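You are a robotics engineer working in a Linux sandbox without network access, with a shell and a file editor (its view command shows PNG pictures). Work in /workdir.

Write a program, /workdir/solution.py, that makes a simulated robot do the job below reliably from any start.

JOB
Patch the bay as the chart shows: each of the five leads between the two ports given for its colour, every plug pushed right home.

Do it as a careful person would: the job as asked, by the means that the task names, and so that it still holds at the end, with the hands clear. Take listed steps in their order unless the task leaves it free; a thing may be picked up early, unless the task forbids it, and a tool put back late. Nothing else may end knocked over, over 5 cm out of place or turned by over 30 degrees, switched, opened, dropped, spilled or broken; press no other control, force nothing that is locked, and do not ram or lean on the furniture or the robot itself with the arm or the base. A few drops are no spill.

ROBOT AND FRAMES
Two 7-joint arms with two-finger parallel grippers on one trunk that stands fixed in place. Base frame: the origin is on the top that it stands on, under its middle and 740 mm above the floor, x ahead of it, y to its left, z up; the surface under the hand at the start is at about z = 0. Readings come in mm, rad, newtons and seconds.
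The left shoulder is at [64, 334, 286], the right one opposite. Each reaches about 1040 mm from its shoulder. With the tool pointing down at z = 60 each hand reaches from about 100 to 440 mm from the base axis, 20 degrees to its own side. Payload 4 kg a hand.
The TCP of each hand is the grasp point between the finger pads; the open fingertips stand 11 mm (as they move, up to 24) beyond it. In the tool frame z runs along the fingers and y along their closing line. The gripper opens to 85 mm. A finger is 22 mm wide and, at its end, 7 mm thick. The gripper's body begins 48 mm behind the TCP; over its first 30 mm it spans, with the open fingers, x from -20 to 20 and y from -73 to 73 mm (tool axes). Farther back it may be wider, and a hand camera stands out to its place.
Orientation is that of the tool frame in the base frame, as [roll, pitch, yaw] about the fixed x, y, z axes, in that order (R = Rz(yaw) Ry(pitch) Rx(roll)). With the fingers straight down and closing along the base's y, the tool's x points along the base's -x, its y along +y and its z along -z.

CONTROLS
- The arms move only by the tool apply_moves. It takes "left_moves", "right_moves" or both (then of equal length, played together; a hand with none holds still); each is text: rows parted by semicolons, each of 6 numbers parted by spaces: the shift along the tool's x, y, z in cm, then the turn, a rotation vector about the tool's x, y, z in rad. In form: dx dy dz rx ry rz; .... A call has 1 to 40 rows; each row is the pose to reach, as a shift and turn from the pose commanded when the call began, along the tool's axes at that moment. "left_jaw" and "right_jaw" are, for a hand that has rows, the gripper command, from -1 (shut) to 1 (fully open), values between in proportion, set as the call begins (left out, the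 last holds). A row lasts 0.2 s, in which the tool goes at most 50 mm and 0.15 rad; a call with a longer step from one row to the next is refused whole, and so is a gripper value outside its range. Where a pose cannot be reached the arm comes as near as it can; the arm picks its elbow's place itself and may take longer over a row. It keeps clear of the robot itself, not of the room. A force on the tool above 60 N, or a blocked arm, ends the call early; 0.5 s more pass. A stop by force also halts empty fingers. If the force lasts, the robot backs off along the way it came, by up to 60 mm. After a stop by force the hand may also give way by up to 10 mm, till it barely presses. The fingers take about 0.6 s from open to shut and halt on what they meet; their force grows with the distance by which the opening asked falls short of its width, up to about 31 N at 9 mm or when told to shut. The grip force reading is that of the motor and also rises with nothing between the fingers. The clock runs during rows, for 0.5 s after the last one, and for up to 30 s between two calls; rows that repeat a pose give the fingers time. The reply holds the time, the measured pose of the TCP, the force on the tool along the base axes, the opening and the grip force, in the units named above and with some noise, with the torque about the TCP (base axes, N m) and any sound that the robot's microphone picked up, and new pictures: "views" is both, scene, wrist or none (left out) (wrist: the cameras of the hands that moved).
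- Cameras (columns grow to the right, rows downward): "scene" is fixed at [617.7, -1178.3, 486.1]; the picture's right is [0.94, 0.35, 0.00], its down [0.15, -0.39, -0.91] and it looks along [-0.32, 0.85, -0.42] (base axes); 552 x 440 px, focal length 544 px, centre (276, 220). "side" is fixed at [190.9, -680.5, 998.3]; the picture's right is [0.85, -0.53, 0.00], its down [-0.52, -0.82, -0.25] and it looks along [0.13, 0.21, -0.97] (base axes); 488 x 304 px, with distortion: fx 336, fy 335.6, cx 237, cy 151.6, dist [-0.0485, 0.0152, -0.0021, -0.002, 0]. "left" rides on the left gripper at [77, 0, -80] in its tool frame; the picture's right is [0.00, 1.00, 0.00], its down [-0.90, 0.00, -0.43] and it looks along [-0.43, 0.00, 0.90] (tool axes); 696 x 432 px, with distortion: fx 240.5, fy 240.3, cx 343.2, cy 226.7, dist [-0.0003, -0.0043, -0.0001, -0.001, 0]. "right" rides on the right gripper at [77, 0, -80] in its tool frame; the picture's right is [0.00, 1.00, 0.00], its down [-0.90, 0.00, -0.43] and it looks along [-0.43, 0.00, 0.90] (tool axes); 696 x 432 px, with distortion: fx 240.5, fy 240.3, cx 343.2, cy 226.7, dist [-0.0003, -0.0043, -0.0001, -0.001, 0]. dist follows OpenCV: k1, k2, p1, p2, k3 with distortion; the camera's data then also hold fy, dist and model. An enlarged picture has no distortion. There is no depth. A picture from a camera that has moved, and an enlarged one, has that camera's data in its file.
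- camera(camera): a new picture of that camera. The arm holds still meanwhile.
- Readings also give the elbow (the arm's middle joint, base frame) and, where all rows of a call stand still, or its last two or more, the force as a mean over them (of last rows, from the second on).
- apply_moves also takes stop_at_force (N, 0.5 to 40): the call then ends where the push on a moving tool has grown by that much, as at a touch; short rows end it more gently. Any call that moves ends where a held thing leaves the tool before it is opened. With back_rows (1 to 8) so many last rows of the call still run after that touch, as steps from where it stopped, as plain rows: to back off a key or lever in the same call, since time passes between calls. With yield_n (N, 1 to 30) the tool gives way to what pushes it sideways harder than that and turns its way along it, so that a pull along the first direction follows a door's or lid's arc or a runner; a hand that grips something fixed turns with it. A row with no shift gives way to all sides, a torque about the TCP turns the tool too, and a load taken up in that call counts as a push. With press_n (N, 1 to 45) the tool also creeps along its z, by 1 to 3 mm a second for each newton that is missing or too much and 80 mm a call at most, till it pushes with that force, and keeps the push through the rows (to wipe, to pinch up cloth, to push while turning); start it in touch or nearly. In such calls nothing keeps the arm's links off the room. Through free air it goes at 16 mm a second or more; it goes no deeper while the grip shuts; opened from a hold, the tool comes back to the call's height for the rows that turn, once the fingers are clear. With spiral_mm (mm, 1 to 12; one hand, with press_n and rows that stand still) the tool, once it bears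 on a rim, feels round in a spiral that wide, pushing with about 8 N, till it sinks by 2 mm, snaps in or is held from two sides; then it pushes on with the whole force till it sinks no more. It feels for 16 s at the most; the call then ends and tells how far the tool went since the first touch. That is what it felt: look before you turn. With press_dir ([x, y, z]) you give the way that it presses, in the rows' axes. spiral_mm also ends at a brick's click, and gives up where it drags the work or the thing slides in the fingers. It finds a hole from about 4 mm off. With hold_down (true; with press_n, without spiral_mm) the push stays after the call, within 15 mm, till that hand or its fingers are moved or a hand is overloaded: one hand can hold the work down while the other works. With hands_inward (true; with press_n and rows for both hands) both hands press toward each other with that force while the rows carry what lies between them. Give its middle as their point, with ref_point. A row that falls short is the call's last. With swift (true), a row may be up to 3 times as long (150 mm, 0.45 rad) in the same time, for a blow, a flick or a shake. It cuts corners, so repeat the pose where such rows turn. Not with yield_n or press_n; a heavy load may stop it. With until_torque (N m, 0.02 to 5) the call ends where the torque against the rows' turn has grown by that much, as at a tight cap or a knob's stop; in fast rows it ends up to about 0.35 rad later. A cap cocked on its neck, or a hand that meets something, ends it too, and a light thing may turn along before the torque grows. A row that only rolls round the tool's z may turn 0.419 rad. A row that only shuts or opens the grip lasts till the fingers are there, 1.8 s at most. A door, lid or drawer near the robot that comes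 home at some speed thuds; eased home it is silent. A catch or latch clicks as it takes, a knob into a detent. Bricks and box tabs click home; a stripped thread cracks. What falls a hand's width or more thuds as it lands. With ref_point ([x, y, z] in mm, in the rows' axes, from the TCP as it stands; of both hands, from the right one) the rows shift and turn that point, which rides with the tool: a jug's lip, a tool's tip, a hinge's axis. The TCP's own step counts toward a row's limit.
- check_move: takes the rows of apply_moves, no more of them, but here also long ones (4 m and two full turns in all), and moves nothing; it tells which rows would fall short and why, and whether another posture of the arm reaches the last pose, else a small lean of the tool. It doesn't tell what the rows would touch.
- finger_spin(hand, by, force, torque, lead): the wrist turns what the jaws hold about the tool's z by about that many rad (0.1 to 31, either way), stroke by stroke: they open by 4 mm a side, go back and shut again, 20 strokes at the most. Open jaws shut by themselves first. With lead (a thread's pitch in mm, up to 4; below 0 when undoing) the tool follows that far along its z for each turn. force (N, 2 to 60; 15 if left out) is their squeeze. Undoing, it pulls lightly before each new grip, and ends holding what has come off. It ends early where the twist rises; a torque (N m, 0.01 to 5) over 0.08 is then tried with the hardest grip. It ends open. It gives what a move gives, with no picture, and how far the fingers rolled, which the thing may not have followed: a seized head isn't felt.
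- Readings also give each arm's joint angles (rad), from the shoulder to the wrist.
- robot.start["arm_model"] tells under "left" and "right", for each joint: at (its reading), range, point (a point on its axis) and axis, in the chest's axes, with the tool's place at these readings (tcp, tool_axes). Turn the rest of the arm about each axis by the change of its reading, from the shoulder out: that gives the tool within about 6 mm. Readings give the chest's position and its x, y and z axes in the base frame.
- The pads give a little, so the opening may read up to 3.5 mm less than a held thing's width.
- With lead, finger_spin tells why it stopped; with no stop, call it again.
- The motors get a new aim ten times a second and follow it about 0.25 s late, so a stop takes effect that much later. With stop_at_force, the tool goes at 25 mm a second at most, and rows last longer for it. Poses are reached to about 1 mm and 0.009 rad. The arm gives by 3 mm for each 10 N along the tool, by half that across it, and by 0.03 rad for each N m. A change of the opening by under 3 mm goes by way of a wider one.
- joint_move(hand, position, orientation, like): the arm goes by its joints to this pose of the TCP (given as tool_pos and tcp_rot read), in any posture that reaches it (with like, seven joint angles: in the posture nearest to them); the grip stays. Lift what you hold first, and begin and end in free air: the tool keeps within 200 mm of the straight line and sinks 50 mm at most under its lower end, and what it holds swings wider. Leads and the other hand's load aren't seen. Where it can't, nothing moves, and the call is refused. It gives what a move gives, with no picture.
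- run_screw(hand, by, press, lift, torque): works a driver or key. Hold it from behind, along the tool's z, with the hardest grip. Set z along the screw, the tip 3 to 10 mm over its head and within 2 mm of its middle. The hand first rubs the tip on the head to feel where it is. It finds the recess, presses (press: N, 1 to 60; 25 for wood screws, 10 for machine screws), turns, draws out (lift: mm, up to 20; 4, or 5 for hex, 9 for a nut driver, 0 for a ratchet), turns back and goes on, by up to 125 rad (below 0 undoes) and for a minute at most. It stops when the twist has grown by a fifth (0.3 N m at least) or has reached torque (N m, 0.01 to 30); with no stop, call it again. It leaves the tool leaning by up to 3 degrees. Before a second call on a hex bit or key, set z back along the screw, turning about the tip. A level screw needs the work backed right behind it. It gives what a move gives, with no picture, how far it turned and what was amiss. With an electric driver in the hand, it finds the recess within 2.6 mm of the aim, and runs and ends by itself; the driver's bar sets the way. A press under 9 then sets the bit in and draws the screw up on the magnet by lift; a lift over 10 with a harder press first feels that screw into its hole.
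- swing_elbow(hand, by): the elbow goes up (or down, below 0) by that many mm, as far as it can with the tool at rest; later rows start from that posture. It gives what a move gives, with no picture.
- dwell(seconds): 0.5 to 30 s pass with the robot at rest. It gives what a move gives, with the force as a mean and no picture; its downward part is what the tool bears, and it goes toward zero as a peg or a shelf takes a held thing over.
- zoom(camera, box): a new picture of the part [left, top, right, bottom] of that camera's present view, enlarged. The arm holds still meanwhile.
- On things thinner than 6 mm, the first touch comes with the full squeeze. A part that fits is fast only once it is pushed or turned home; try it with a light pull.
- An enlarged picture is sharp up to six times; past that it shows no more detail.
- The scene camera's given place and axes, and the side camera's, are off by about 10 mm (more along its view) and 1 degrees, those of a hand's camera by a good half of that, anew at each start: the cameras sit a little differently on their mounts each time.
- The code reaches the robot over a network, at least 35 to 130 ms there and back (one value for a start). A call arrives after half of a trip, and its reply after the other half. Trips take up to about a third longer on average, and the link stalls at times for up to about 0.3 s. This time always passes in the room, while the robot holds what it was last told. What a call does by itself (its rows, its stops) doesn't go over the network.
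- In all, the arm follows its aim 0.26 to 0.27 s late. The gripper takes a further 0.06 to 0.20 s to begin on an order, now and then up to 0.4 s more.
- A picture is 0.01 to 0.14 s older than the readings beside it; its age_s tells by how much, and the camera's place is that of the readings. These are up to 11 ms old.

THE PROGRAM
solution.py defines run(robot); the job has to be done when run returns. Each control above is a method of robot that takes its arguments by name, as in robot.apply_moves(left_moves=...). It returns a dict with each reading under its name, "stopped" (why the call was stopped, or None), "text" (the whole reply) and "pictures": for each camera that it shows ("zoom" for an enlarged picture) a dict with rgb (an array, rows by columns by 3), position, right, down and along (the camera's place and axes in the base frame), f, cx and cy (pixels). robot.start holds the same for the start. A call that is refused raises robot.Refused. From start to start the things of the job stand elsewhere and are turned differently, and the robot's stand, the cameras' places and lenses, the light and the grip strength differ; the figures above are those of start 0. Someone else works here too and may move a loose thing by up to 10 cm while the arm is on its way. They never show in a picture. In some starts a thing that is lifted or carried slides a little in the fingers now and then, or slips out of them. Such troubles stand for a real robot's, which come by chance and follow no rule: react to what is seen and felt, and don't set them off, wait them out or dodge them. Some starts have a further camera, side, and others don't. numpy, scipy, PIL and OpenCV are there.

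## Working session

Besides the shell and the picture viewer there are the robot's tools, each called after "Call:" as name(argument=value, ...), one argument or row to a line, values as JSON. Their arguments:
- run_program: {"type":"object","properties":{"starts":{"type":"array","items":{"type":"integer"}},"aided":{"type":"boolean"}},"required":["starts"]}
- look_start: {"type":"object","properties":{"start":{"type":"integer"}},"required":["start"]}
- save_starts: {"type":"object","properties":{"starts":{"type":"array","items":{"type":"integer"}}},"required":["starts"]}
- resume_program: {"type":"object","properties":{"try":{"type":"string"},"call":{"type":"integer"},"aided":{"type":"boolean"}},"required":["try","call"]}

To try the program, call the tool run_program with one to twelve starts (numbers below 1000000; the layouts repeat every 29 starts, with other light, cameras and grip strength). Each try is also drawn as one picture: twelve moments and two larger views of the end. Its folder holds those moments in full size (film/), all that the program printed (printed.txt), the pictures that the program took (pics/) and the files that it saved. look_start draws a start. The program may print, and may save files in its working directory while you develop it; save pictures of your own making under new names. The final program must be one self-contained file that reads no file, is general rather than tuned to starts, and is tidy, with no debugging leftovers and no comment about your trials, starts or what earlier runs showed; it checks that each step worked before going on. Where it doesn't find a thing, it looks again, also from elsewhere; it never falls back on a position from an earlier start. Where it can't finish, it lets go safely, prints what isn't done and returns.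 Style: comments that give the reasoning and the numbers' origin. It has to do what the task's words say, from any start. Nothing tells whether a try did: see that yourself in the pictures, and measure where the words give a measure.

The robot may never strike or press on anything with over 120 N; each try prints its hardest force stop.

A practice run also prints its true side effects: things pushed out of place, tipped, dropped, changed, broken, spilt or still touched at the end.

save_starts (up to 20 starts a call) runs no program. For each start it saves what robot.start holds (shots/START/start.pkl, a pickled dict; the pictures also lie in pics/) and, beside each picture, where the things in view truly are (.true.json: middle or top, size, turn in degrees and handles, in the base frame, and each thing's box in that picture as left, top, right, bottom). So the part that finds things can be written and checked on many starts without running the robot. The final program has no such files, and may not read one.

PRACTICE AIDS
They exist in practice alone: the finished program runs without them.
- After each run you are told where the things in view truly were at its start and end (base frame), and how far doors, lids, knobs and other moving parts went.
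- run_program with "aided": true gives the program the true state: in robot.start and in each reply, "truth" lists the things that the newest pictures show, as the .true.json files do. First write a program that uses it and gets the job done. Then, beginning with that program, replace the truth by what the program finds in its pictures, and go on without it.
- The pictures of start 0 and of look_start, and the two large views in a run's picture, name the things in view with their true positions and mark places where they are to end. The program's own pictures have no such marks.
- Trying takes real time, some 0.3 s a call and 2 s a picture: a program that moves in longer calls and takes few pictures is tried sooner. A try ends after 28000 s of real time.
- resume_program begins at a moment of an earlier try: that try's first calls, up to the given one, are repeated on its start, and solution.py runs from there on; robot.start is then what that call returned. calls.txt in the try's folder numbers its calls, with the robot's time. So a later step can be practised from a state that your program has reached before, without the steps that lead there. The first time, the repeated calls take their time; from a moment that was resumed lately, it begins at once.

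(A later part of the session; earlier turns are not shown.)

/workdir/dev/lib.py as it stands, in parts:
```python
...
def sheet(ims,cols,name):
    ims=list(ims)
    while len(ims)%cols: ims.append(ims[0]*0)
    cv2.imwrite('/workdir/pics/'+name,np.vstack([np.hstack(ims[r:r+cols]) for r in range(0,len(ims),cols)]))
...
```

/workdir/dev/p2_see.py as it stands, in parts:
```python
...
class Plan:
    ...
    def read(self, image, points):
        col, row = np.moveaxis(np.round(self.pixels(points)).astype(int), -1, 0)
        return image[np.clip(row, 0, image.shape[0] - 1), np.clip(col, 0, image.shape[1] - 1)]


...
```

```bash
cd /workdir; cat dev/p2_see.py; cat dev/exp2.py; cat dev/lib.py
```

```text
# ----------------------------------------------------------------- colours

COLOURS = ("red", "yellow", "green", "blue", "purple")
# Each colour as (log R/G, log B/G), counted from midway between the table top
# and neutral grey, so that the lamp's colour and strength drop out.
HUES = np.array([[1.17, -0.03], [0.10, -1.29], [-0.86, -0.57], [-0.68, 0.77], [0.39, 0.88]], np.float32)
TABLE_TO_MIDWAY = np.array([-0.06, 0.165], np.float32)
COLOURED = 0.42  # share of the full colour from which a pixel counts; greys and both tables stay under 0.3


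def chroma(rgb):
    logs = np.log(cv2.GaussianBlur(rgb.astype(np.float32), (0, 0), 0.6) + 7)  # the offset quiets the grain in the dark
    return logs[..., [0, 2]] - logs[..., 1:2]


def colour_shares(rgb, neutral):
    """For each pixel and lead colour, how much of that colour it shows (0 to about 1)."""
    offset = chroma(rgb) - neutral
    along = offset @ (HUES / np.linalg.norm(HUES, axis=1, keepdims=True)).T
    shares = along / np.linalg.norm(HUES, axis=1)
    return np.where(along >= along.max(-1, keepdims=True), shares, 0).astype(np.float32)


def colour_labels(shares):
    return np.where(shares.max(-1) > COLOURED, shares.argmax(-1), -1)


# ------------------------------------------------------------------- plugs

# A plug, measured in calibrated pictures (mm). Places along it count backwards
# from its shoulder, the barrel's front, which meets the nut when it is home.
PIN, BARREL, TAIL = 30.0, 34.0, 10.0
PIN_RADIUS, BARREL_RADIUS, CORD_RADIUS = 3.2, 7.0, 2.0


class Plug:
    def __init__(self, colour, shoulder, ahead, score=1.0):
        self.colour, self.shoulder, self.ahead, self.score = colour, shoulder, ahead, score
        self.side = unit(np.cross(ahead, UP))

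    def at(self, back):
        return self.shoulder - np.multiply.outer(back, self.ahead)

    def rings(self, *sections):
        """Points round the axis, for sections given as (place along it, radius)."""
        angles = np.linspace(0, 2 * np.pi, 36, endpoint=False)
        circle = np.outer(np.cos(angles), self.side) + np.outer(np.sin(angles), np.cross(self.side, self.ahead))
        return np.concatenate([self.at(back) + radius * circle for back, radius in sections])

    def mask(self, view, grow=0.0, pin=False):
        mask = outline_mask(view, self.rings((-grow, BARREL_RADIUS + grow), (BARREL + grow, BARREL_RADIUS + grow)))
        mask |= outline_mask(view, self.rings((BARREL, 4.3 + grow), (BARREL + TAIL, 2.8 + grow)))
        if pin:
            mask |= outline_mask(view, self.rings((-PIN - grow, PIN_RADIUS + grow), (0, PIN_RADIUS + grow)))
        return mask


class Plan:
    """A picture laid flat at the height of a lying plug's axis, in bay coordinates."""

    def __init__(self, view, bay, neutral, xs, ys, cell, hidden=None):
        self.view, self.bay, self.cell = view, bay, cell
        self.corner = np.array([xs[0], ys[0]], float)
        self.points = grid(bay.origin + BARREL_RADIUS * UP, bay.along, bay.inward,
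                           np.arange(*xs, cell), np.arange(*ys, cell))
        self.rgb, self.known = view.sample(self.points)
        if hidden is not None:
            self.known &= view.sample(self.points, hidden.astype(np.uint8))[0] == 0
        self.shares = colour_shares(self.rgb, neutral) * self.known[..., None]
        self.labels = colour_labels(self.shares)
        self.light = np.log(self.rgb.max(2).astype(np.float32) + 7)

    def pixels(self, points):
        return (self.bay.local(points)[..., :2] - self.corner) / self.cell

    def read(self, image, points):
        col, row = np.moveaxis(np.round(self.pixels(points)).astype(int), -1, 0)
        return image[np.clip(row, 0, image.shape[0] - 1), np.clip(col, 0, image.shape[1] - 1)]


def patch(backs, sides):
    return np.array([(back, side) for back in backs for side in sides], float)


# Spots of a lying plug's picture, as (back from the shoulder, sideways), with the weight of its colour there.
PLUG_PATTERN = [(patch(np.linspace(2, 32, 11), (-5, -2.5, 0, 2.5, 5)), 1.0),
                (patch((36, 38, 40, 42), (-1.5, 0, 1.5)), 0.25),
                (patch((46, 49, 52), (0,)), 0.1),
                (patch((-4, -7, -10), (-4, -1.5, 0, 1.5, 4)), -0.35),
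                (patch(np.linspace(2, 32, 6), (-10.5, 10.5)), -0.3),
                (patch((39, 42), (-7, 7)), -0.15)]
PIN_SPOTS = patch(np.linspace(-27, -8, 6), (-1, 1))
BESIDE_PIN = patch(np.linspace(-27, -8, 6), (-9, 9))


def find_plugs(plan, colour, count=2):
    """Up to `count` plugs of a colour that lie on the table, the clearest first."""
    present = np.clip((plan.shares[..., colour] - COLOURED) * 4 + 0.5, 0, 1)
    present[(plan.labels >= 0) & (plan.labels != colour)] = 0.5  # under another lead: can't tell
    thick = cv2.blur((plan.labels == colour).astype(np.float32), (int(11 / plan.cell),) * 2)
    stride = max(int(1.5 / plan.cell), 1)
    middles = plan.points[::stride, ::stride][thick[::stride, ::stride] > 0.6]
    middles = middles[::len(middles) // 1500 + 1]
    if not len(middles):
        return []
    angles = np.radians(np.arange(0, 360, 6))
    scores = np.zeros((len(middles), len(angles)))
    for k, angle in enumerate(angles):
        def mean(image, spots):
            offsets = np.outer(BARREL / 2 - spots[:, 0], heading(angle)) + np.outer(spots[:, 1], heading(angle - np.pi / 2))
            return plan.read(image, middles[:, None] + offsets).mean(1)
        scores[:, k] = sum(weight * mean(present, spots) for spots, weight in PLUG_PATTERN)
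        scores[:, k] += 0.15 * np.clip((mean(plan.light, BESIDE_PIN) - mean(plan.light, PIN_SPOTS)) / 0.3, -1, 1)
    plugs = []
    while len(plugs) < count and scores.max() > 0.85:
        i, k = np.unravel_index(scores.argmax(), scores.shape)
        ahead = heading(angles[k])
        plugs.append(Plug(colour, middles[i] + ahead * BARREL / 2, ahead, scores[i, k]))
        offsets = middles - middles[i]
        scores[(np.abs(offsets @ ahead) < BARREL * 0.7) & (np.abs(offsets @ plugs[-1].side) < 11)] = 0
    return plugs


def outline_edges(view, shares, plug, reach, hidden=None):
    """Where the barrel's colour ends in the picture, searched up to `reach` mm
    across its expected outline. Returns the outline's points in the plug's own
    axes, their outward normals in the picture and the edge pixels found."""
    basis = np.c_[plug.ahead, plug.side, np.cross(plug.side, plug.ahead)]
    points = plug.rings((0, BARREL_RADIUS - 0.5), (0.8, BARREL_RADIUS), (BARREL - 0.8, BARREL_RADIUS),
                        (BARREL, BARREL_RADIUS - 0.5))
    pixels = view.project(points)
    corners = cv2.convexHull(pixels.astype(np.float32), returnPoints=False)[:, 0]
    per_mm = view.focal[0] / ((plug.at(BARREL / 2) - view.place) @ view.axes[:, 2])
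    spots, normals = [], []
    for a, b in zip(corners, np.roll(corners, -1)):
        edge = pixels[b] - pixels[a]
        length = np.linalg.norm(edge) / per_mm
        if length < 0.3:
            continue
        normal = unit(np.array([edge[1], -edge[0]]))
        normal *= np.sign(normal @ (pixels[a] - pixels.mean(0)))
        count = int(np.ceil(length / 1.5))
        spots += [points[a] + (points[b] - points[a]) * (k + 0.5) / count for k in range(count)]
        normals += [normal] * count
    spots, normals = np.array(spots), np.array(normals)
    steps = np.arange(-reach - 1, reach + 1, 0.1)
    lines = (view.project(spots)[:, None] + normals[:, None] * steps[:, None] * per_mm).astype(np.float32)

    def profiles(image):
        return cv2.remap(image.astype(np.float32), lines[..., 0], lines[..., 1], cv2.INTER_LINEAR)

    own = profiles(shares[..., plug.colour])
    spoilt = (colour_labels(shares) >= 0) & (shares.argmax(-1) != plug.colour)
    spoilt = profiles(spoilt if hidden is None else spoilt | hidden) > 0.3
    keep, found = [], []
    for k, profile in enumerate(own):
        level = 0.5 * (np.percentile(profile, 90) + max(np.percentile(profile, 10), 0.1))
        falls = np.flatnonzero((profile[:-1] >= level) & (profile[1:] < level))
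        if profile.max() < COLOURED + 0.1 or profile[-5:].mean() > COLOURED or not len(falls):
            continue
        i = falls[np.argmin(np.abs(steps[falls]))]
        if not spoilt[k, max(i - 10, 0):i + 12].any() and view.holds(lines[k, i], 3):
            share = (profile[i] - level) / (profile[i] - profile[i + 1])
            keep.append(k)
            found.append(lines[k, i] + share * (lines[k, i + 1] - lines[k, i]))
    return (spots[keep] - plug.shoulder) @ basis, normals[keep], np.array(found).reshape(-1, 2), per_mm


def fit_plug(view, shares, guess, freedom, reaches=(3.5, 2.0, 1.2), hidden=None):
    """Fit the barrel's outline to the picture. `freedom` tells how far the guess
    may be off: ahead, sideways, up (mm), turn and pitch (rad). Returns the plug,
    scored by the share of its outline that agrees, or None."""
    top = np.cross(guess.side, guess.ahead)

    def moved(change):  # turns are about the barrel's middle
        ahead = turn(top * change[3] + guess.side * change[4]) @ guess.ahead
        middle = guess.at(BARREL / 2) + np.c_[guess.ahead, guess.side, top] @ change[:3]
        return Plug(guess.colour, middle + ahead * BARREL / 2, ahead)

    change = np.zeros(6)  # the sixth number: how far the blur puts every edge outside the outline
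    spread = np.r_[freedom, 0.3]
    for reach in reaches:
        spots, normals, found, per_mm = outline_edges(view, shares, moved(change), reach, hidden)
        if len(spots) < 15:
            return None

        def misses(trial):
            plug = moved(trial)
            points = plug.shoulder + spots @ np.array([plug.ahead, plug.side, np.cross(plug.side, plug.ahead)])
            off = np.sum((found - view.project(points)) * normals, 1) / per_mm - trial[5]
            return np.r_[off / np.sqrt(1 + np.abs(off) / (0.15 * reach)), trial / spread * 0.3]

        change = least_squares(misses, change, x_scale=[1, 1, 1, 0.03, 0.03, 1]).x
    plug = moved(change)
    agree = np.abs(misses(change)[:-6]) < 0.3
    plug.score = agree.sum() / 75  # a whole outline has about 75 spots
    plug.front_spots = int(np.sum(agree & (spots[:, 0] > -1)))
    return plug

import pickle
np.set_printoptions(suppress=True,linewidth=200,precision=2)
SH=np.array([64,-334,286.])
LOG=[]
def calibrate(robot,arm):
    v=View(robot.start['pictures']['right'],arm.mount)
    bay=find_bay_roughly(v,hand_mask(v,arm.place,arm.axes,arm.gap,8),SH)
    arm.move(bay.point(0,-80,270),grip_axes(bay.inward),hold=1)
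    v=arm.picture()
    bay=find_bay_roughly(v,hand_mask(v,arm.place,arm.axes,arm.gap,8),SH)
    arm.move(bay.point(0,-20,290),grip_axes(bay.inward,.6),hold=1)
    v=arm.picture(); LOG.append(('chart',v.__dict__,arm.zoom([174,130,522,346]).__dict__,arm.place,arm.axes,arm.gap))
    arm.move(bay.point(0,-60,160),grip_axes(bay.inward,.2),hold=1)
    v=arm.picture()
    nuts=find_nuts(v,bay,35); pairs=number_nuts(nuts); print(len(nuts),len(pairs))
    S=[(v,j,v.project(bay.point(nuts[i,0],0,nuts[i,1]))) for i,j in pairs]
    bay,arm.mount,off=fit_bay(S,bay,arm.mount); print(bay.numbers,arm.mount,off.max())
    S=sight_ports(v,bay,4)
    for x,y,z,t,ro,ya in [(110,-60,80,.4,0,.5),(110,-60,80,.1,-.2,-.5),(-80,-50,90,.05,.35,0)]:
        arm.move(bay.point(x,y,z),turn(UP*ya)@grip_axes(bay.inward,t,ro),hold=2)
        v=arm.picture()
        S+=sight_ports(v,bay,12)
        bay,arm.mount,off=fit_bay(S,bay,arm.mount)
    print(len(S),bay.numbers,arm.mount*[1,1,1,100,100,100],off.max(),off.mean())
    return bay
def settle(arm,p,R,tol=.6,n=4):
    for k in range(n):
        arm.move(p,R,hold=1)
        if np.linalg.norm(arm.place-p)<tol: break
def zoom_at(arm,c,w=174):
    u=arm.last.project(c); u=np.clip(u,[w/2,w*.31],[696-w/2,432-w*.31])
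    return arm.zoom([u[0]-w/2,u[1]-w*.31,u[0]+w/2,u[1]+w*.31])
def heard(arm): return [l for l in arm.reply['text'].split('\n') if l.startswith('heard')]
def reach(p,R): return np.linalg.norm(p-309.5*R[:,2]-SH)
def run(robot):
  arm=Arm(robot)
  bay=calibrate(robot,arm)
  neutral=None; done=[]
  try:
    for colour,port in ((4,5),(4,10),(0,0),(0,7),(3,8),(3,3),(2,2),(2,9),(1,6),(1,1),(None,None)):
        arm.move(np.r_[arm.place[:2],max(arm.place[2],130)])
        arm.move(bay.point(-40,-30,270),grip_axes(bay.inward,-.25),hold=1,gap=26)
        v=arm.picture()
        if neutral is None:
            neutral=np.median(chroma(v.sample(grid(bay.origin,bay.along,bay.inward,np.arange(-200,200,4),np.arange(-200,-20,4)))[0]).reshape(-1,2),0)+TABLE_TO_MIDWAY
        hid=hand_mask(v,arm.place,arm.axes,arm.gap,2)|outline_mask(v,bay.corners())
        for c,p in done: hid|=Plug(c,bay.port(p),bay.inward).mask(v,2)
        plan=Plan(v,bay,neutral,(-450,400),(-350,100),1.0,hid)
        LOG.append(('survey',v.__dict__,None,arm.place,arm.axes,arm.gap))
        if colour is None: break
        plugs=find_plugs(plan,colour)
        print(COLOURS[colour],port+1,[(bay.local(p.shoulder),round(np.degrees(np.arctan2(p.ahead@-bay.along,p.ahead@bay.inward))),round(p.score,2)) for p in plugs])
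        if not plugs: continue
        plug=min(plugs,key=lambda p:np.linalg.norm(p.shoulder-bay.port(port)))
        for tilt in (0,-.06,-.12):
            R=grip_axes(plug.ahead,tilt)
            if reach(plug.at(26)-18*R[:,2],R)>247: break
        else:
            print('  out of reach'); continue
        arm.move(plug.at(17)+plug.ahead*77+UP*125,grip_axes(plug.ahead),hold=2)
        arm.last=v=arm.picture(); z=zoom_at(arm,plug.at(17),232)
        LOG.append(('look',v.__dict__,z.__dict__,arm.place,arm.axes,arm.gap))
        plug2=fit_plug(z,colour_shares(z.rgb,neutral),plug,(5,5,.5,.2,.02))
        if plug2 is None: print('  no fit'); continue
        print('  fit',bay.local(plug2.shoulder),plug2.ahead@bay.axes,plug2.score); plug=plug2
        R=grip_axes(unit(plug.ahead*[1,1,0]),tilt); g=plug.at(26)-17.5*R[:,2]
        arm.move(g+UP*110,R); arm.move(g+UP*50,R,hold=1)
        arm.move(g+UP*22,R,stop_at_force=5); settle(arm,g+UP*22,R,1.0)
        arm.move(g-UP*3,R,stop_at_force=4); print('  touch',arm.place-g,arm.stopped and arm.stopped[:30])
        arm.move(np.r_[g[:2],arm.place[2]+1.0],R)
        arm.move(arm.place,R,gap=0,hold=4); print('  grip',arm.gap,arm.reply['right_grip_force'],arm.force)
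        arm.last=arm.picture(); z=zoom_at(arm,plug.at(5),174); LOG.append(('grip',arm.last.__dict__,z.__dict__,arm.place,arm.axes,arm.gap))
        if not 11<arm.gap<15.5:
            arm.move(arm.place,R,gap=26,hold=3); continue
        a=-R[:,0]*[1,1,0]; a=unit(a); sh=arm.place+a*((plug.shoulder-arm.place)@a); sh[2]=7
        f=fit_plug(z,colour_shares(z.rgb,neutral),Plug(colour,sh,a),(5,1,.3,.02,.01))
        loc=lambda f:(arm.axes.T@(f.shoulder-arm.place),arm.axes.T@f.ahead)
        print('  held',*loc(f),f.score)
        sl,al=loc(f)
        R2=grip_axes(bay.inward,tilt,0)
        for ro in (0,.1,.2,.3):
            R2=grip_axes(bay.inward,tilt,ro)
            if reach(bay.point(PORT_X[port],-42,40)-R2@sl,R2)>255: break
        pre=bay.point(PORT_X[port],-36,40)-R2@sl
        arm.move(arm.place+UP*55,R,step=15)
        arm.move(pre+UP*25-bay.inward*5,R2,step=15); print('  carried',arm.force@bay.axes,arm.gap,arm.stopped)
        settle(arm,pre,R2)
        arm.last=arm.picture(); z=zoom_at(arm,arm.place+arm.axes@sl,174); LOG.append(('pre',arm.last.__dict__,z.__dict__,arm.place,arm.axes,arm.gap))
        f=fit_plug(z,colour_shares(z.rgb,neutral),Plug(colour,arm.place+arm.axes@sl,arm.axes@al),(3,1,2,.02,.05))
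        if f: print('  pre ',*loc(f),f.score,'tip',bay.local(f.at(-30))-[PORT_X[port],0,40])
        if arm.gap<10: print('  lost'); continue
        arm.move(pre+bay.inward*14,R2,stop_at_force=5); print('  in1',bay.local(arm.place+arm.axes@sl),arm.force@bay.axes,bool(arm.stopped))
        if bay.local(arm.place+arm.axes@sl)[1]<-26:
            arm.move(pre,R2); arm.move(pre-UP*25-bay.inward*30); arm.move(arm.place,gap=20,hold=3); continue
        arm.move(pre+bay.inward*40,R2,stop_at_force=18,hold=2); print('  in2',bay.local(arm.place+arm.axes@sl),arm.force@bay.axes,bool(arm.stopped),heard(arm))
        arm.move(arm.place,gap=19,hold=4)
        arm.move(arm.place-arm.axes[:,2]*30,step=15)
        done.append((colour,port))
  finally:
    pickle.dump((LOG,bay.numbers,arm.mount,neutral),open('log.pkl','wb'))
    print('.'*1500)
import pickle,json,glob,time,sys
exec(open('/workdir/dev/p1_core.py').read()+open('/workdir/dev/p2_see.py').read())
np.set_printoptions(suppress=True,linewidth=200,precision=2)
def mk(d):
    v=View.__new__(View); v.__dict__.update(d); return v
def sheet(ims,cols,name):
    ims=list(ims)
    while len(ims)%cols: ims.append(ims[0]*0)
    cv2.imwrite('/workdir/pics/'+name,np.vstack([np.hstack(ims[r:r+cols]) for r in range(0,len(ims),cols)]))
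def load_pic(path,mount=np.zeros(6)):
    p=json.load(open(path[:-4]+'.json')); p['rgb']=cv2.imread(path)[...,::-1]
    return View(p,mount)
```

View /workdir/start0/pics/000_scene.png

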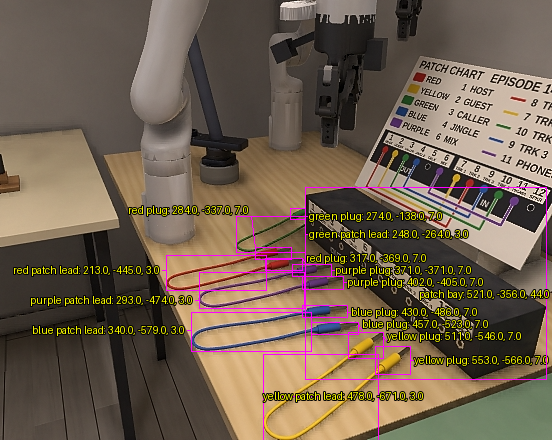

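```bash
cd /workdir; ls pics | head -50; cat dev/show1.py; cat dev/layouts.py; cat shots/0/pics/*right*.true.json | head -c 3000; ls shots/0 shots/0/pics; ls runs/006_start14/pics | wc -l; ls runs/006_start15/pics
```

```text
004_start0.png
004_start3.png
a.png
b.png
scenes0.png
scenes1.png
scenes2.png
exec(open('/workdir/dev/lib.py').read())
ims=[]
for run in sys.argv[1:]:
    L,b,m,neutral=pickle.load(open(run+'/log.pkl','rb')); bay=Bay(*b)
    for tag,v,z,p,R,g in L:
        if tag=='survey':
            plan=Plan(mk(v),bay,neutral,(-380,320),(-320,60),1.5)
            ims.append(plan.rgb[::-1,:,::-1])
    while len(ims)%4: ims.append(ims[0]*0)
sheet(ims,4,'a.png')
import pickle, json, numpy as np, cv2, glob
tiles=[]
COL=dict(red=(40,40,220),yellow=(0,200,230),green=(40,160,40),blue=(220,90,30),purple=(170,40,140))
for s in range(29):
    th={}
    for f in glob.glob(f'shots/{s}/pics/*.true.json'):
        for t in json.load(open(f))['things']:
            th[(t['name'],tuple(t.get('centre',t.get('top',[]))))]=t
    pl=[t for t in th.values() if t['name'].endswith('plug')]
    d=sorted((int(np.hypot(t['centre'][0]-60,t['centre'][1]+330)),t['name'][:3]) for t in pl)
    P=np.array([t['centre'][:2] for t in pl]); D=np.linalg.norm(P[:,None]-P[None],axis=2)+np.eye(len(P))*999
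    ch=[(t['centre'],t['yaw']) for t in th.values() if 'chart' in t['name']]
    print(s,len(pl),d[:4],'mind',np.sort(D.min(1))[::2].round()[:3],'z',max(t['centre'][2] for t in pl),'tilt',min(t['tilt'] for t in pl),ch)
{"time_s": 0.0, "things": [{"name": "red patch lead", "centre": [213.0, -445.0, 3.0], "corners": [[149.0, -489.0, 2.0], [174.0, -512.0, 2.0], [293.0, -394.0, 7.0], [260.0, -363.0, 7.0]], "top_z": 7.0, "box": [352, -12, 439, 53]}, {"name": "red plug", "centre": [284.0, -337.0, 7.0], "size": [14.0, 14.0, 74.0], "yaw": -43.0, "tilt": 90, "foot_top_z": [0.0, 14.0], "box": [435, 16, 473, 68]}, {"name": "red plug", "centre": [317.0, -369.0, 7.0], "size": [14.0, 14.0, 74.0], "yaw": -43.0, "tilt": 90, "foot_top_z": [0.0, 14.0], "box": [406, 49, 444, 96]}, {"name": "yellow patch lead", "centre": [478.0, -671.0, 3.0], "corners": [[431.0, -732.0, 2.0], [461.0, -746.0, 2.0], [538.0, -597.0, 7.0], [496.0, -578.0, 7.0]], "top_z": 7.0, "box": [175, 159, 285, 224]}, {"name": "yellow plug", "centre": [511.0, -546.0, 7.0], "size": [14.0, 14.0, 74.0], "yaw": -25.0, "tilt": 90, "foot_top_z": [0.0, 14.0], "box": [284, 199, 326, 219]}, {"name": "yellow plug", "centre": [553.0, -566.0, 7.0], "size": [14.0, 14.0, 74.0], "yaw": -25.0, "tilt": 90, "foot_top_z": [0.0, 14.0], "box": [275, 222, 316, 240]}, {"name": "green patch lead", "centre": [248.0, -264.0, 3.0], "corners": [[204.0, -328.0, 2.0], [235.0, -340.0, 2.0], [304.0, -188.0, 7.0], [261.0, -171.0, 7.0]], "top_z": 7.0, "box": [456, -11, 592, 62]}, {"name": "green plug", "centre": [274.0, -138.0, 7.0], "size": [14.0, 14.0, 74.0], "yaw": -22.0, "tilt": 90, "foot_top_z": [0.0, 14.0], "box": [586, 19, 632, 51]}, {"name": "green plug", "centre": [317.0, -156.0, 7.0], "size": [14.0, 14.0, 74.0], "yaw": -22.0, "tilt": 90, "foot_top_z":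 [0.0, 14.0], "box": [564, 59, 606, 87]}, {"name": "blue patch lead", "centre": [340.0, -579.0, 3.0], "corners": [[289.0, -637.0, 2.0], [428.0, -544.0, 7.0], [401.0, -506.0, 7.0], [269.0, -609.0, 2.0]], "top_z": 7.0, "box": [222, 29, 327, 160]}, {"name": "blue plug", "centre": [430.0, -486.0, 7.0], "size": [14.0, 14.0, 74.0], "yaw": -54.0, "tilt": 90, "foot_top_z": [0.0, 14.0], "box": [325, 138, 356, 180]}, {"name": "blue plug", "centre": [457.0, -523.0, 7.0], "size": [14.0, 14.0, 74.0], "yaw": -54.0, "tilt": 90, "foot_top_z": [0.0, 14.0], "box": [301, 157, 333, 196]}, {"name": "purple patch lead", "centre": [293.0, -474.0, 3.0], "corners": [[249.0, -537.0, 2.0], [377.0, -429.0, 7.0], [346.0, -395.0, 7.0], [226.0, -512.0, 2.0]], "top_z": 7.0, "box": [295, -12, 406, 123]}, {"name": "purple plug", "centre": [371.0, -371.0, 7.0], "size": [14.0, 14.0, 74.0], "yaw": -48.0, "tilt": 90, "foot_top_z": [0.0, 14.0], "box": [403, 95, 436, 139]}, {"name": "purple plug", "centre": [402.0, -405.0, 7.0], "size": [14.0, 14.0, 74.0], "yaw": -48.0, "tilt": 90, "foot_top_z": [0.0, 14.0], "box": [377, 120, 410, 161]}, {"name": "patch bay", "centre": [521.0, -356.0, 44.0], "size": [483.0, 110.0, 88.0], "yaw": -44.0, "tilt": 0, "foot_top_z": [0.0, 88.0], "box": [295, 54, 625, 340]}]}shots/0:
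pics
start.pkl

shots/0/pics:
000_left.json
000_left.png
000_left.true.json
000_right.json
000_right.png
000_right.true.json
000_scene.json
000_scene.png
000_scene.true.json
000_side.json
000_side.png
000_side.true.json
156
000_left.json
000_left.png
000_right.json
000_right.png
000_scene.json
000_scene.png
000_side.json
000_side.png
002_right.json
002_right.png
004_right.json
004_right.png
006_zoom.json
006_zoom.png
008_right.json
008_right.png
```

```bash
cd /workdir; python dev/show1.py runs/006_start14; python -c "
import cv2; print(cv2.imread('pics/a.png').shape)"; cat runs/006_start14/printed.txt | head -80 | cut -c1-220
```

```text
(762, 1868, 3)
12 12
[ 493.19 -380.19   -0.84] [ 0.01  0.95 -1.27 -0.   -0.   -0.  ] 0.08870024939154401
30 [ 488.9  -380.73   -0.84] [ 2.95 -2.4  -3.29 -0.26 -0.38  0.13] 0.3439475950825815 0.11145318992064566
purple 6 [(array([ -32.58, -110.38,    7.  ]), 12, np.float64(1.5)), (array([  12.42, -101.38,    7.  ]), 12, np.float64(1.5))]
  fit [  12.99 -100.73    7.09] [-0.21  0.98 -0.  ] 0.96
  touch [-0.11  0.94 -0.98] stopped in row 1 (right hand):
  grip 13.8 34.0 [ 0.9  0.3 -0.3]
  held [-25.2    0.45  18.71] [-1.    0.   -0.01] 0.8933333333333333
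  carried [-0.42 -0.02 -0.6 ] 13.8 None
  pre  [-24.26   0.14  16.81] [-1.   -0.01 -0.08] 0.9066666666666666 tip [ 0.65 -7.16  4.11]
  in1 [-24.56 -22.1   39.06] [-0.56 -1.38 -2.9 ] False
  in2 [-24.67   0.14  39.19] [ 1.81 -7.12 -6.3 ] False ['heard: snap']
purple 11 [(array([-74.83, -31.1 ,   7.  ]), 6, np.float64(1.5))]
  fit [-74.79 -30.58   7.14] [-0.12  0.99 -0.  ] 0.9733333333333334
  touch [-0.22  0.37 -1.02] stopped in row 1 (right hand):
  grip 14.2 33.7 [ 0.1 -0.5  1.7]
  held [-25.54   0.58  16.83] [-1.    0.   -0.01] 0.8933333333333333
  carried [ 0.17  0.79 -0.2 ] 14.2 None
  pre  [-25.91   0.41  16.3 ] [-1.    0.   -0.07] 0.8666666666666667 tip [ 0.5  -5.57  1.94]
  in1 [172.48 -23.45  40.42] [-0.59  1.74 -0.2 ] False
  in2 [172.57  -1.35  40.22] [-2.13 -7.62  2.3 ] False ['heard: snap']
red 1 [(array([-137.58, -126.38,    7.  ]), 12, np.float64(1.5)), (array([ -92.58, -116.38,    7.  ]), 12, np.float64(1.5))]
  fit [-137.71 -125.82    7.08] [-0.22  0.97 -0.  ] 0.9466666666666667
  touch [-0.42  0.55  0.15] stopped in row 1 (right hand):
  grip 14.1 34.0 [-0.1  0.5  0.5]
  held [-25.25   0.46  15.25] [-0.99 -0.   -0.13] 0.8933333333333333
  carried [-0.2  -0.22  0.4 ] 14.1 None
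  pre  [-25.83   0.22  14.94] [-0.99  0.   -0.15] 0.8 tip [ 1.03 -4.87  1.76]
  in1 [-209.72  -21.91   40.15] [ 0.12  0.43 -0.7 ] False
  in2 [-209.78    0.2    40.09] [ 4.2  -9.26  3.5 ] False ['heard: snap']
red 8 [(array([ -68.66, -101.33,    7.  ]), -42, np.float64(1.42))]
  fit [ -67.35 -101.93    7.14] [ 0.71  0.71 -0.  ] 0.96
  touch [ 1.03  1.08 -0.87] stopped in row 1 (right hand):
  grip 14.4 34.2 [ 0.4 -1.2  0.4]
  held [-26.68   0.04  17.8 ] [-1.   -0.   -0.01] 0.7866666666666666
  carried [ 0.59 -0.39 -0.8 ] 14.4 None
  pre  [-25.93   0.29  17.08] [-1.    0.   -0.06] 0.84 tip [ 0.05 -6.7   2.22]
  in1 [ 61.83 -22.51  39.55] [-0.07 -0.07  0.3 ] False
  in2 [61.78 -0.54 39.89] [ 0.76 -7.39  1.4 ] False []
blue 9 [(array([ 102.17, -110.1 ,    7.  ]), 6, np.float64(1.36)), (array([  56.17, -115.1 ,    7.  ]), 6, np.float64(1.33))]
  fit [ 100.91 -109.      7.13] [-0.13  0.99 -0.  ] 0.7866666666666666
  touch [-0.85  0.45  3.13] stopped in row 1 (right hand):
  grip 14.0 34.4 [-0.1  0.2 -0.9]
  held [-26.27   0.03  19.98] [-1.   -0.   -0.01] 0.7733333333333333
  carried [ 0.18 -0.7  -0.5 ] 14.0 None
  pre  [-26.47  -0.09  19.9 ] [-1.   -0.   -0.03] 0.5733333333333334 tip [ 0.49 -5.79  1.33]
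  in1 [ 98.79 -22.23  40.39] [ 2.38  0.42 -2.1 ] False
  in2 [98.84 -2.12 40.19] [-0.17 -8.44  1.7 ] False []
blue 4 [(array([  4.46, -63.3 ,   7.  ]), 30, np.float64(0.97))]
  fit [  5.   -64.47   6.96] [-0.5   0.87 -0.  ] 0.4
  touch [ 1.69  0.13 12.24] stopped in row 1 (right hand):
  grip 3.5 33.9 [3.4 0.5 2.8]
green 3 [(array([-325.52,   30.64,    7.  ]), -12, np.float64(1.5)), (array([-281.52,   16.64,    7.  ]), -12, np.float64(1.38))]
  fit [-279.48   18.      6.98] [0.24 0.97 0.  ] 0.6266666666666667
  touch [ 0.64 -0.76 -0.76] stopped in row 1 (right hand):
  grip 14.1 33.4 [ 1.4 -0.5  2.1]
  held [-28.59   0.34  17.11] [-1. -0. -0.] 0.8266666666666667
  carried [ 0.94 -1.65  0.2 ] 3.2 None
  lost
green 10 [(array([-316.3 ,   23.15,    7.  ]), 18, np.float64(1.5)), (array([-112.52,  -50.36,    7.  ]), -12, np.float64(1.48))]
  fit [-113.94  -49.35    7.06] [ 0.12  0.99 -0.01] 0.9466666666666667
  touch [-1.53 -0.78 -1.09] stopped in row 1 (right hand):
  grip 14.4 33.8 [-0.2 -0.7  0. ]
  held [-28.59  -0.11  18.6 ] [-1.   -0.01  0.  ] 0.8533333333333334
  carried [0.75 0.54 0.2 ] 14.1 None
  pre  [-29.49  -0.21  19.61] [-1.   -0.    0.04] 0.8 tip [-0.84 -4.45 -2.21]
  in1 [136.99 -26.1   40.45] [ 0.25 -0.76 -0.3 ] True
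yellow 7 [(array([156.95, -58.  ,   7.  ]), 0, np.float64(1.3)), (array([193.17, -61.1 ,   7.  ]), 6, np.float64(1.26))]
  fit [157.98 -59.34   7.04] [ 0.03  1.   -0.01] 0.7733333333333333
  touch [1.35 1.66 3.52] stopped in row 1 (right hand):
  grip 3.5 32.2 [-0.9 -0.8 15.5]
yellow 2 [(array([195.95, -61.  ,   7.  ]), 0, np.float64(1.32)), (array([164.73, -46.09,   7.  ]), -6, np.float64(1.29))]
  fit [164.58 -48.54   7.01] [ 0.06  1.   -0.  ] 0.68
  touch [-0.89 -1.15 -0.56] stopped in row 1 (right hand):
  grip 14.2 33.9 [ 0.  -0.4  0. ]
  held [-27.25   0.38  19.41] [-1.   -0.01 -0.01] 0.5866666666666667
  carried [ 11.19  -8.94 -13.9 ] 14.2 None
  pre  [-26.69   0.19  18.36] [-1.    0.   -0.05] 0.72 tip [ 2.02 -6.71  2.22]
  in1 [-167.98  -36.77   40.24] [ 3.42 -5.48  1.2 ] True
............................................................................................................................................................................................................................
```

View /workdir/pics/a.png

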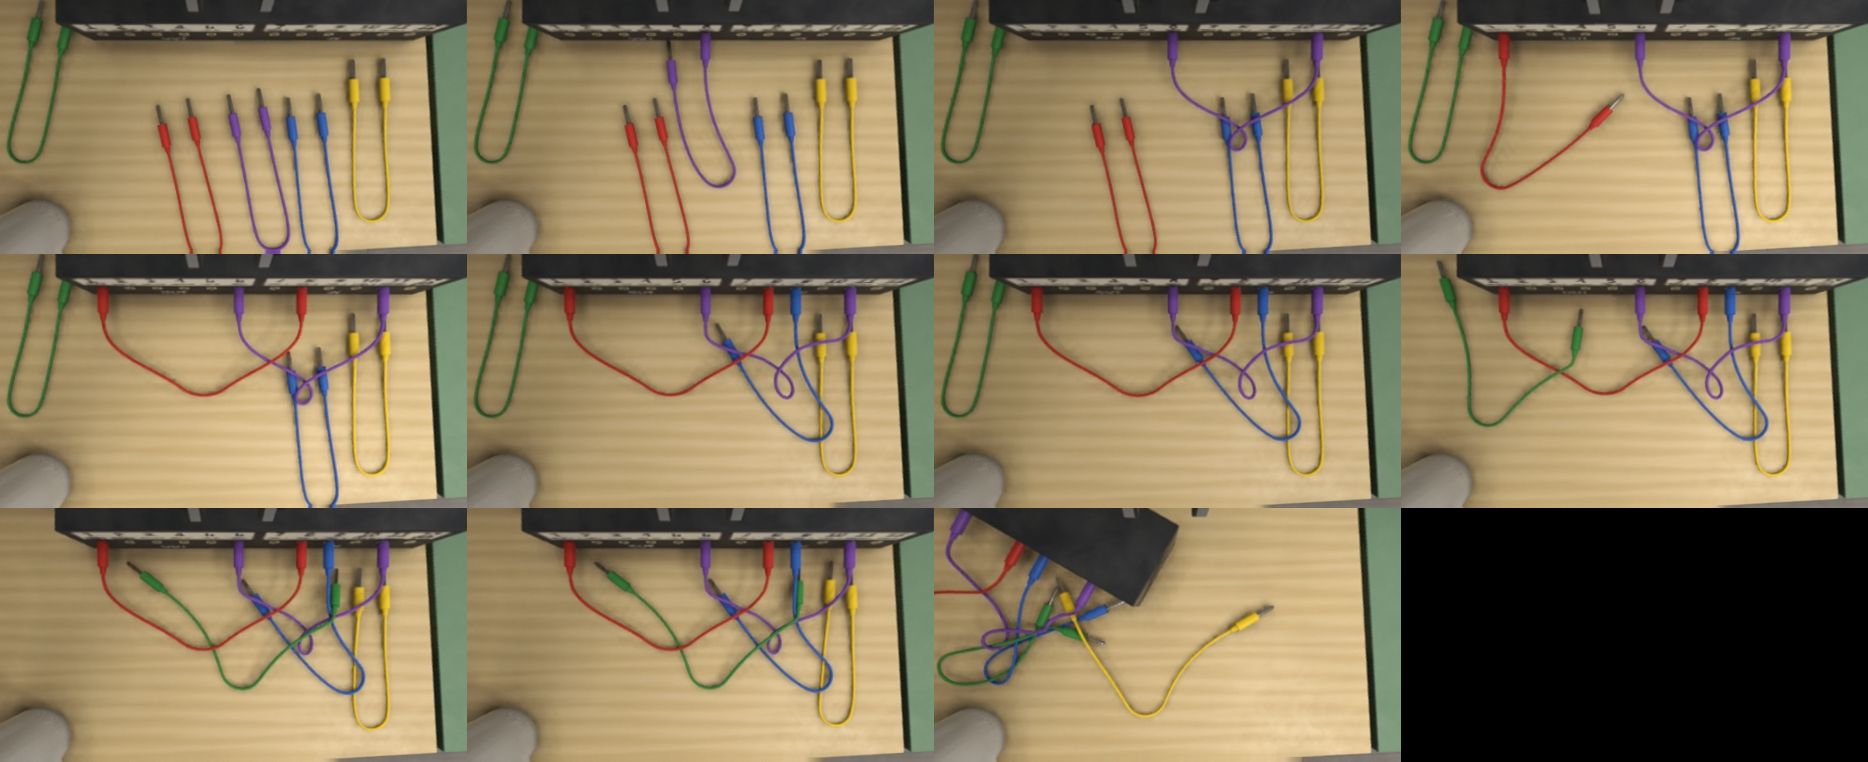

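```bash
cd /workdir; python -c "
import pickle,numpy as np
s=pickle.load(open('shots/0/start.pkl','rb'))
print(s.keys())
m=s['arm_model']['right']
print(m if not isinstance(m,dict) else {k:v for k,v in m.items()})
for i in range(0,29,3):
    s=pickle.load(open(f'shots/{i}/start.pkl','rb')); print(i,s['right_joint angles'],s['right_tool_pos'],s['right_tcp_rot'],s['left_tool_pos'],s['chest position'])
"; head -c 1500 runs/006_start14/calls.txt; cat dev/exp1.py | head -60
```

```text
dict_keys(['stopped', 'text', 'clock', 'left_tool_pos', 'left_tcp_rot', 'left_wrist_force', 'left_wrist_torque', 'left_finger_gap', 'left_grip_force', 'left_joint angles', 'left_elbow', 'right_tool_pos', 'right_tcp_rot', 'right_wrist_force', 'right_wrist_torque', 'right_finger_gap', 'right_grip_force', 'right_joint angles', 'right_elbow', 'chest position', 'chest axes', 'pictures', 'arm_model'])
{'at': [0.29007, 0.30735, 0.8985, 1.63782, -0.24766, 1.31441, -2.49285], 'range': [[-3.05433, 3.05433], [-2.19911, 2.19911], [-3.05433, 3.05433], [0.03491, 2.53073], [-3.05433, 3.05433], [-2.04204, 2.04204], [-3.05433, 3.05433]], 'point': [[60.0, -330.0, -128.3], [61.5, -335.2, 0.0], [124.4, -323.1, 200.6], [188.8, -299.7, 399.6], [353.0, -416.3, 345.6], [434.8, -478.1, 318.9], [435.2, -478.1, 151.4]], 'axis': [[0.0, 0.0, 1.0], [-0.286, 0.9582, 0.0], [-0.29, -0.0865, -0.9531], [0.5365, 0.81, -0.2368], [-0.7713, 0.5845, 0.2518], [0.6041, 0.7969, 0.0005], [-0.0018, 0.0007, 1.0]], 'slides': [False, False, False, False, False, False, False], 'tcp': [435.4, -478.2, 9.4], 'tool_axes': [[-1.0, -0.0002, -0.0018], [-0.0002, 1.0, -0.0007], [0.0018, -0.0007, -1.0]]}
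0 [0.29, 0.307, 0.899, 1.637, -0.248, 1.314, -2.492] [435.5, -478.2, 295.2] [-3.142, 0.002, -3.142] [453.0, -77.6, 385.5] [-0.1, 0.3, 285.7]
3 [0.501, 0.291, 1.147, 1.527, -0.265, 1.494, -2.491] [428.8, -462.0, 352.3] [-3.141, -0.001, 3.141] [459.8, -13.2, 368.3] [0.0, 0.1, 285.9]
6 [0.049, 0.504, 0.777, 1.326, -0.349, 1.447, -2.435] [508.8, -524.7, 301.4] [3.141, 0.0, -3.141] [543.1, -24.0, 297.9] [0.1, -0.2, 285.6]
9 [-0.023, 0.126, 0.539, 1.644, -0.066, 1.389, -2.571] [379.5, -499.3, 336.3] [3.141, 0.0, 3.141] [543.2, -8.6, 300.9] [0.0, -0.0, 285.8]
12 [0.421, 0.3, 1.044, 1.559, -0.262, 1.431, -2.501] [435.6, -465.5, 331.4] [3.141, 0.0, 3.141] [458.2, -37.9, 385.7] [0.1, -0.1, 285.7]
15 [0.461, 0.23, 1.087, 1.524, -0.204, 1.51, -2.513] [412.9, -471.7, 364.2] [3.141, 0.0, 3.142] [369.0, -72.8, 332.6] [-0.0, -0.1, 285.8]
18 [0.093, 0.298, 0.789, 1.326, -0.211, 1.6, -2.473] [439.1, -515.3, 385.3] [3.141, 0.0, -3.142] [543.2, -15.9, 323.2] [0.2, -0.2, 285.9]
21 [-0.199, 0.073, 0.417, 1.642, -0.03, 1.433, -2.522] [349.0, -517.4, 352.6] [3.141, 0.0, 3.141] [542.8, -23.6, 314.8] [0.0, 0.0, 285.6]
24 [0.066, 0.129, 0.627, 1.576, -0.077, 1.461, -2.578] [386.1, -493.7, 358.0] [3.141, 0.0, -3.142] [454.0, -72.9, 385.5] [0.1, -0.1, 285.6]
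27 [0.527, 0.3, 1.155, 1.539, -0.276, 1.48, -2.505] [432.6, -453.7, 346.8] [3.141, 0.002, -3.142] [459.7, -3.5, 385.6] [-0.0, -0.1, 285.9]
1 2.4 s apply_moves
2 2.5 s camera
3 4.7 s apply_moves
4 4.8 s camera
5 4.9 s zoom
6 6.5 s apply_moves
7 6.6 s camera
8 8.8 s apply_moves
9 8.8 s camera
10 11.9 s apply_moves
11 12.0 s camera
12 14.5 s apply_moves
13 14.5 s camera
14 15.6 s apply_moves
15 17.4 s apply_moves
16 17.5 s camera
17 20.0 s apply_moves
18 20.1 s camera
19 20.2 s zoom
20 21.6 s apply_moves
21 22.8 s apply_moves
22 24.6 s apply_moves
23 25.6 s apply_moves
24 26.6 s apply_moves
25 27.6 s apply_moves
26 28.6 s apply_moves
27 30.6 s apply_moves
28 31.4 s apply_moves
29 33.0 s apply_moves
30 33.0 s camera
31 33.1 s zoom
32 34.8 s apply_moves
33 36.4 s apply_moves
34 37.4 s apply_moves
35 38.4 s apply_moves
36 39.4 s apply_moves
37 39.4 s camera
38 39.5 s zoom
39 40.9 s apply_moves
40 42.9 s apply_moves
41 45.6 s apply_moves
42 46.8 s apply_moves
43 47.8 s apply_moves
44 49.6 s apply_moves
45 49.6 s camera
46 52.0 s apply_moves
47 52.1 s camera
48 52.2 s zoom
49 53.8 s apply_moves
50 55.0 s apply_moves
51 56.7 s apply_moves
52 57.7 s apply_moves
53 59.6 s apply_moves
54 60.4 s apply_moves
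55 62.0 s apply_moves
56 62.1 s camera
57 62.2 s zoom
58 63.8 s apply_moves
59 67.8 s apply_moves
60 68.8 s apply_moves
61 68.9 s camera
62 68.9 s zoom
63 70.3 s apply_moves
64 72.4 s apply_moves
65 74.7 s apply_moves
66 75.7 s apply_moves
67 76.7 s apply_moves
68 79.0 s apply_moves
69 79.1 s camera
70 81.8 s apply_moves
71 81.9 s camera
72 82.0 s zoom
73 83.4 s apply_moves
74 84.6 s apply_moves
75 86.3 s apply_moves
76 8
import pickle
np.set_printoptions(suppress=True,linewidth=200,precision=2)
SH=np.array([64,-334,286.])
LOG=[]
def calibrate(robot,arm):
    v=View(robot.start['pictures']['right'],arm.mount)
    bay=find_bay_roughly(v,hand_mask(v,arm.place,arm.axes,arm.gap,8),SH)
    arm.move(bay.point(0,-80,270),grip_axes(bay.inward),hold=1)
    v=arm.picture()
    bay=find_bay_roughly(v,hand_mask(v,arm.place,arm.axes,arm.gap,8),SH)
    arm.move(bay.point(0,-60,160),grip_axes(bay.inward,.2),hold=1)
    v=arm.picture()
    nuts=find_nuts(v,bay,35); pairs=number_nuts(nuts); print(len(nuts),len(pairs))
    S=[(v,j,v.project(bay.point(nuts[i,0],0,nuts[i,1]))) for i,j in pairs]
    bay,arm.mount,off=fit_bay(S,bay,arm.mount); print(bay.numbers,arm.mount,off.max())
    S=sight_ports(v,bay,4)
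    for x,y,z,t,ro,ya in [(110,-60,80,.4,0,.5),(110,-60,80,.1,-.2,-.5),(-80,-50,90,.05,.35,0)]:
        arm.move(bay.point(x,y,z),turn(UP*ya)@grip_axes(bay.inward,t,ro),hold=2)
        v=arm.picture()
        S+=sight_ports(v,bay,12)
        bay,arm.mount,off=fit_bay(S,bay,arm.mount); print(len(S),bay.numbers,arm.mount*[1,1,1,100,100,100],off.max(),off.mean())
    return bay
def settle(arm,p,R,tol=.3,n=4):
    for k in range(n):
        arm.move(p,R,hold=1)
        print('   err',arm.place-p,rotvec(arm.axes@R.T)*1000)
        if np.linalg.norm(arm.place-p)<tol: break
def snap(arm,tag):
    c=arm.place+arm.axes@[0,0,20]
    v=View(arm.robot.start['pictures']['right'],arm.mount)
    v=arm.picture(); u=v.project(c)
    z=arm.zoom([u[0]-87,u[1]-54,u[0]+87,u[1]+54])
    LOG.append((tag,v.__dict__,z.__dict__,arm.place,arm.axes,arm.gap))
def run(robot):
    arm=Arm(robot)
    plugs=[t for t in robot.start['truth'] if t['name']=='blue plug']
    bay=calibrate(robot,arm)
    print(bay.numbers)
    for t,port in ((plugs[1],8),):
        c=np.array(t['centre'],float); a=heading(np.radians(t['yaw']+90))
        R=grip_axes(a,0.0); g=c-a*20; g[2]=0
        arm.move(g+UP*80,R,gap=28,hold=2); snap(arm,'above')
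        settle(arm,g+UP*32,R); snap(arm,'near')
        f0=arm.force
        arm.move(g+UP*15,R,step=1.5,stop_at_force=4); print('touch',arm.place,arm.force,arm.stopped,arm.gap)
        arm.move(arm.place+UP*2,R); print(arm.place,arm.force)
        arm.move(arm.place,R,gap=0,hold=4); print('grip',arm.place,arm.force,arm.gap,arm.reply['right_grip_force']); snap(arm,'gripped')
        zg=arm.place[2]
        arm.move(arm.place+UP*50,R,hold=1); print(arm.force,arm.gap); snap(arm,'lifted')
        R=grip_axes(bay.inward)
        p=bay.point(PORT_X[port],-65,40+zg-7)
        settle(arm,p,R); snap(arm,'before')
        for k in range(5):
            arm.move(arm.place+bay.along*.3,arm.axes,hold=1); print('small',bay.local(arm.place))
        settle(arm,p,R)
        for k in range(22):
            q=bay.local(arm.place)
            arm.move(bay.point(PORT_X[port],q[1]+2,40+zg-7),R,hold=3)
            print(bay.local(arm.place),arm.force@bay.axes,np.array(arm.reply['right_wrist_torque'])@bay.axes,arm.stopped,[l for l in arm.reply['text'].split('\n') if not l.startswith(('right','chest','clock','left'))])
```

```bash
cd /workdir; cat > dev/t8.py <<'EOF'
exec(open('/workdir/dev/lib.py').read())
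a=cv2.imread('runs/006_start15/pics/004_right.png'); b=cv2.imread('runs/006_start15/pics/006_zoom.png'); c=cv2.imread('runs/006_start15/pics/008_right.png')
L,bn,m,neutral=pickle.load(open('runs/006_start14/log.pkl','rb'))
pre=[l for l in L if l[0]=='pre']
print(b.shape,pre[0][2]['rgb'].shape)
r=lambda im:cv2.resize(im,(696,432))
sheet([r(b),r(c),r(pre[3][1]['rgb'][...,::-1]),r(pre[3][2]['rgb'][...,::-1])],2,'a.png')
for s in range(0,29,4):
    for f in glob.glob(f'shots/{s}/pics/*scene.true.json'):
        for t in json.load(open(f))['things']:
            if 'chart' in t['name'] or 'bay' in t['name']: print(s,t)
EOF
python dev/t8.py
```

```text
(434, 696, 3) (434, 696, 3)
0 {'name': 'patch bay', 'centre': [521.0, -356.0, 44.0], 'size': [483.0, 110.0, 88.0], 'yaw': -44.0, 'tilt': 0, 'foot_top_z': [0.0, 88.0], 'box': [305, 187, 546, 379]}
4 {'name': 'patch chart', 'centre': [650.0, -197.0, 166.0], 'size': [420.0, 193.0, 331.0], 'yaw': -45.0, 'tilt': 0, 'foot_top_z': [0.0, 331.0], 'box': [172, 85, 262, 215]}
8 {'name': 'patch chart', 'centre': [637.0, -192.0, 166.0], 'size': [420.0, 193.0, 331.0], 'yaw': -46.0, 'tilt': 0, 'foot_top_z': [0.0, 331.0], 'box': [367, 59, 552, 319]}
12 {'name': 'patch bay', 'centre': [532.0, -337.0, 44.0], 'size': [483.0, 110.0, 88.0], 'yaw': -43.0, 'tilt': 0, 'foot_top_z': [0.0, 88.0], 'box': [222, 195, 279, 296]}
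16 {'name': 'patch chart', 'centre': [676.0, -226.0, 166.0], 'size': [420.0, 193.0, 331.0], 'yaw': -45.0, 'tilt': 0, 'foot_top_z': [0.0, 331.0], 'box': [337, 64, 552, 290]}
20 {'name': 'patch chart', 'centre': [621.0, -175.0, 166.0], 'size': [420.0, 193.0, 331.0], 'yaw': -44.0, 'tilt': 0, 'foot_top_z': [0.0, 331.0], 'box': [417, 110, 552, 357]}
24 {'name': 'patch chart', 'centre': [664.0, -211.0, 166.0], 'size': [420.0, 193.0, 331.0], 'yaw': -49.0, 'tilt': 0, 'foot_top_z': [0.0, 331.0], 'box': [311, 68, 520, 288]}
28 {'name': 'patch bay', 'centre': [549.0, -358.0, 44.0], 'size': [483.0, 110.0, 88.0], 'yaw': -44.0, 'tilt': 0, 'foot_top_z': [0.0, 88.0], 'box': [275, 214, 481, 346]}
```

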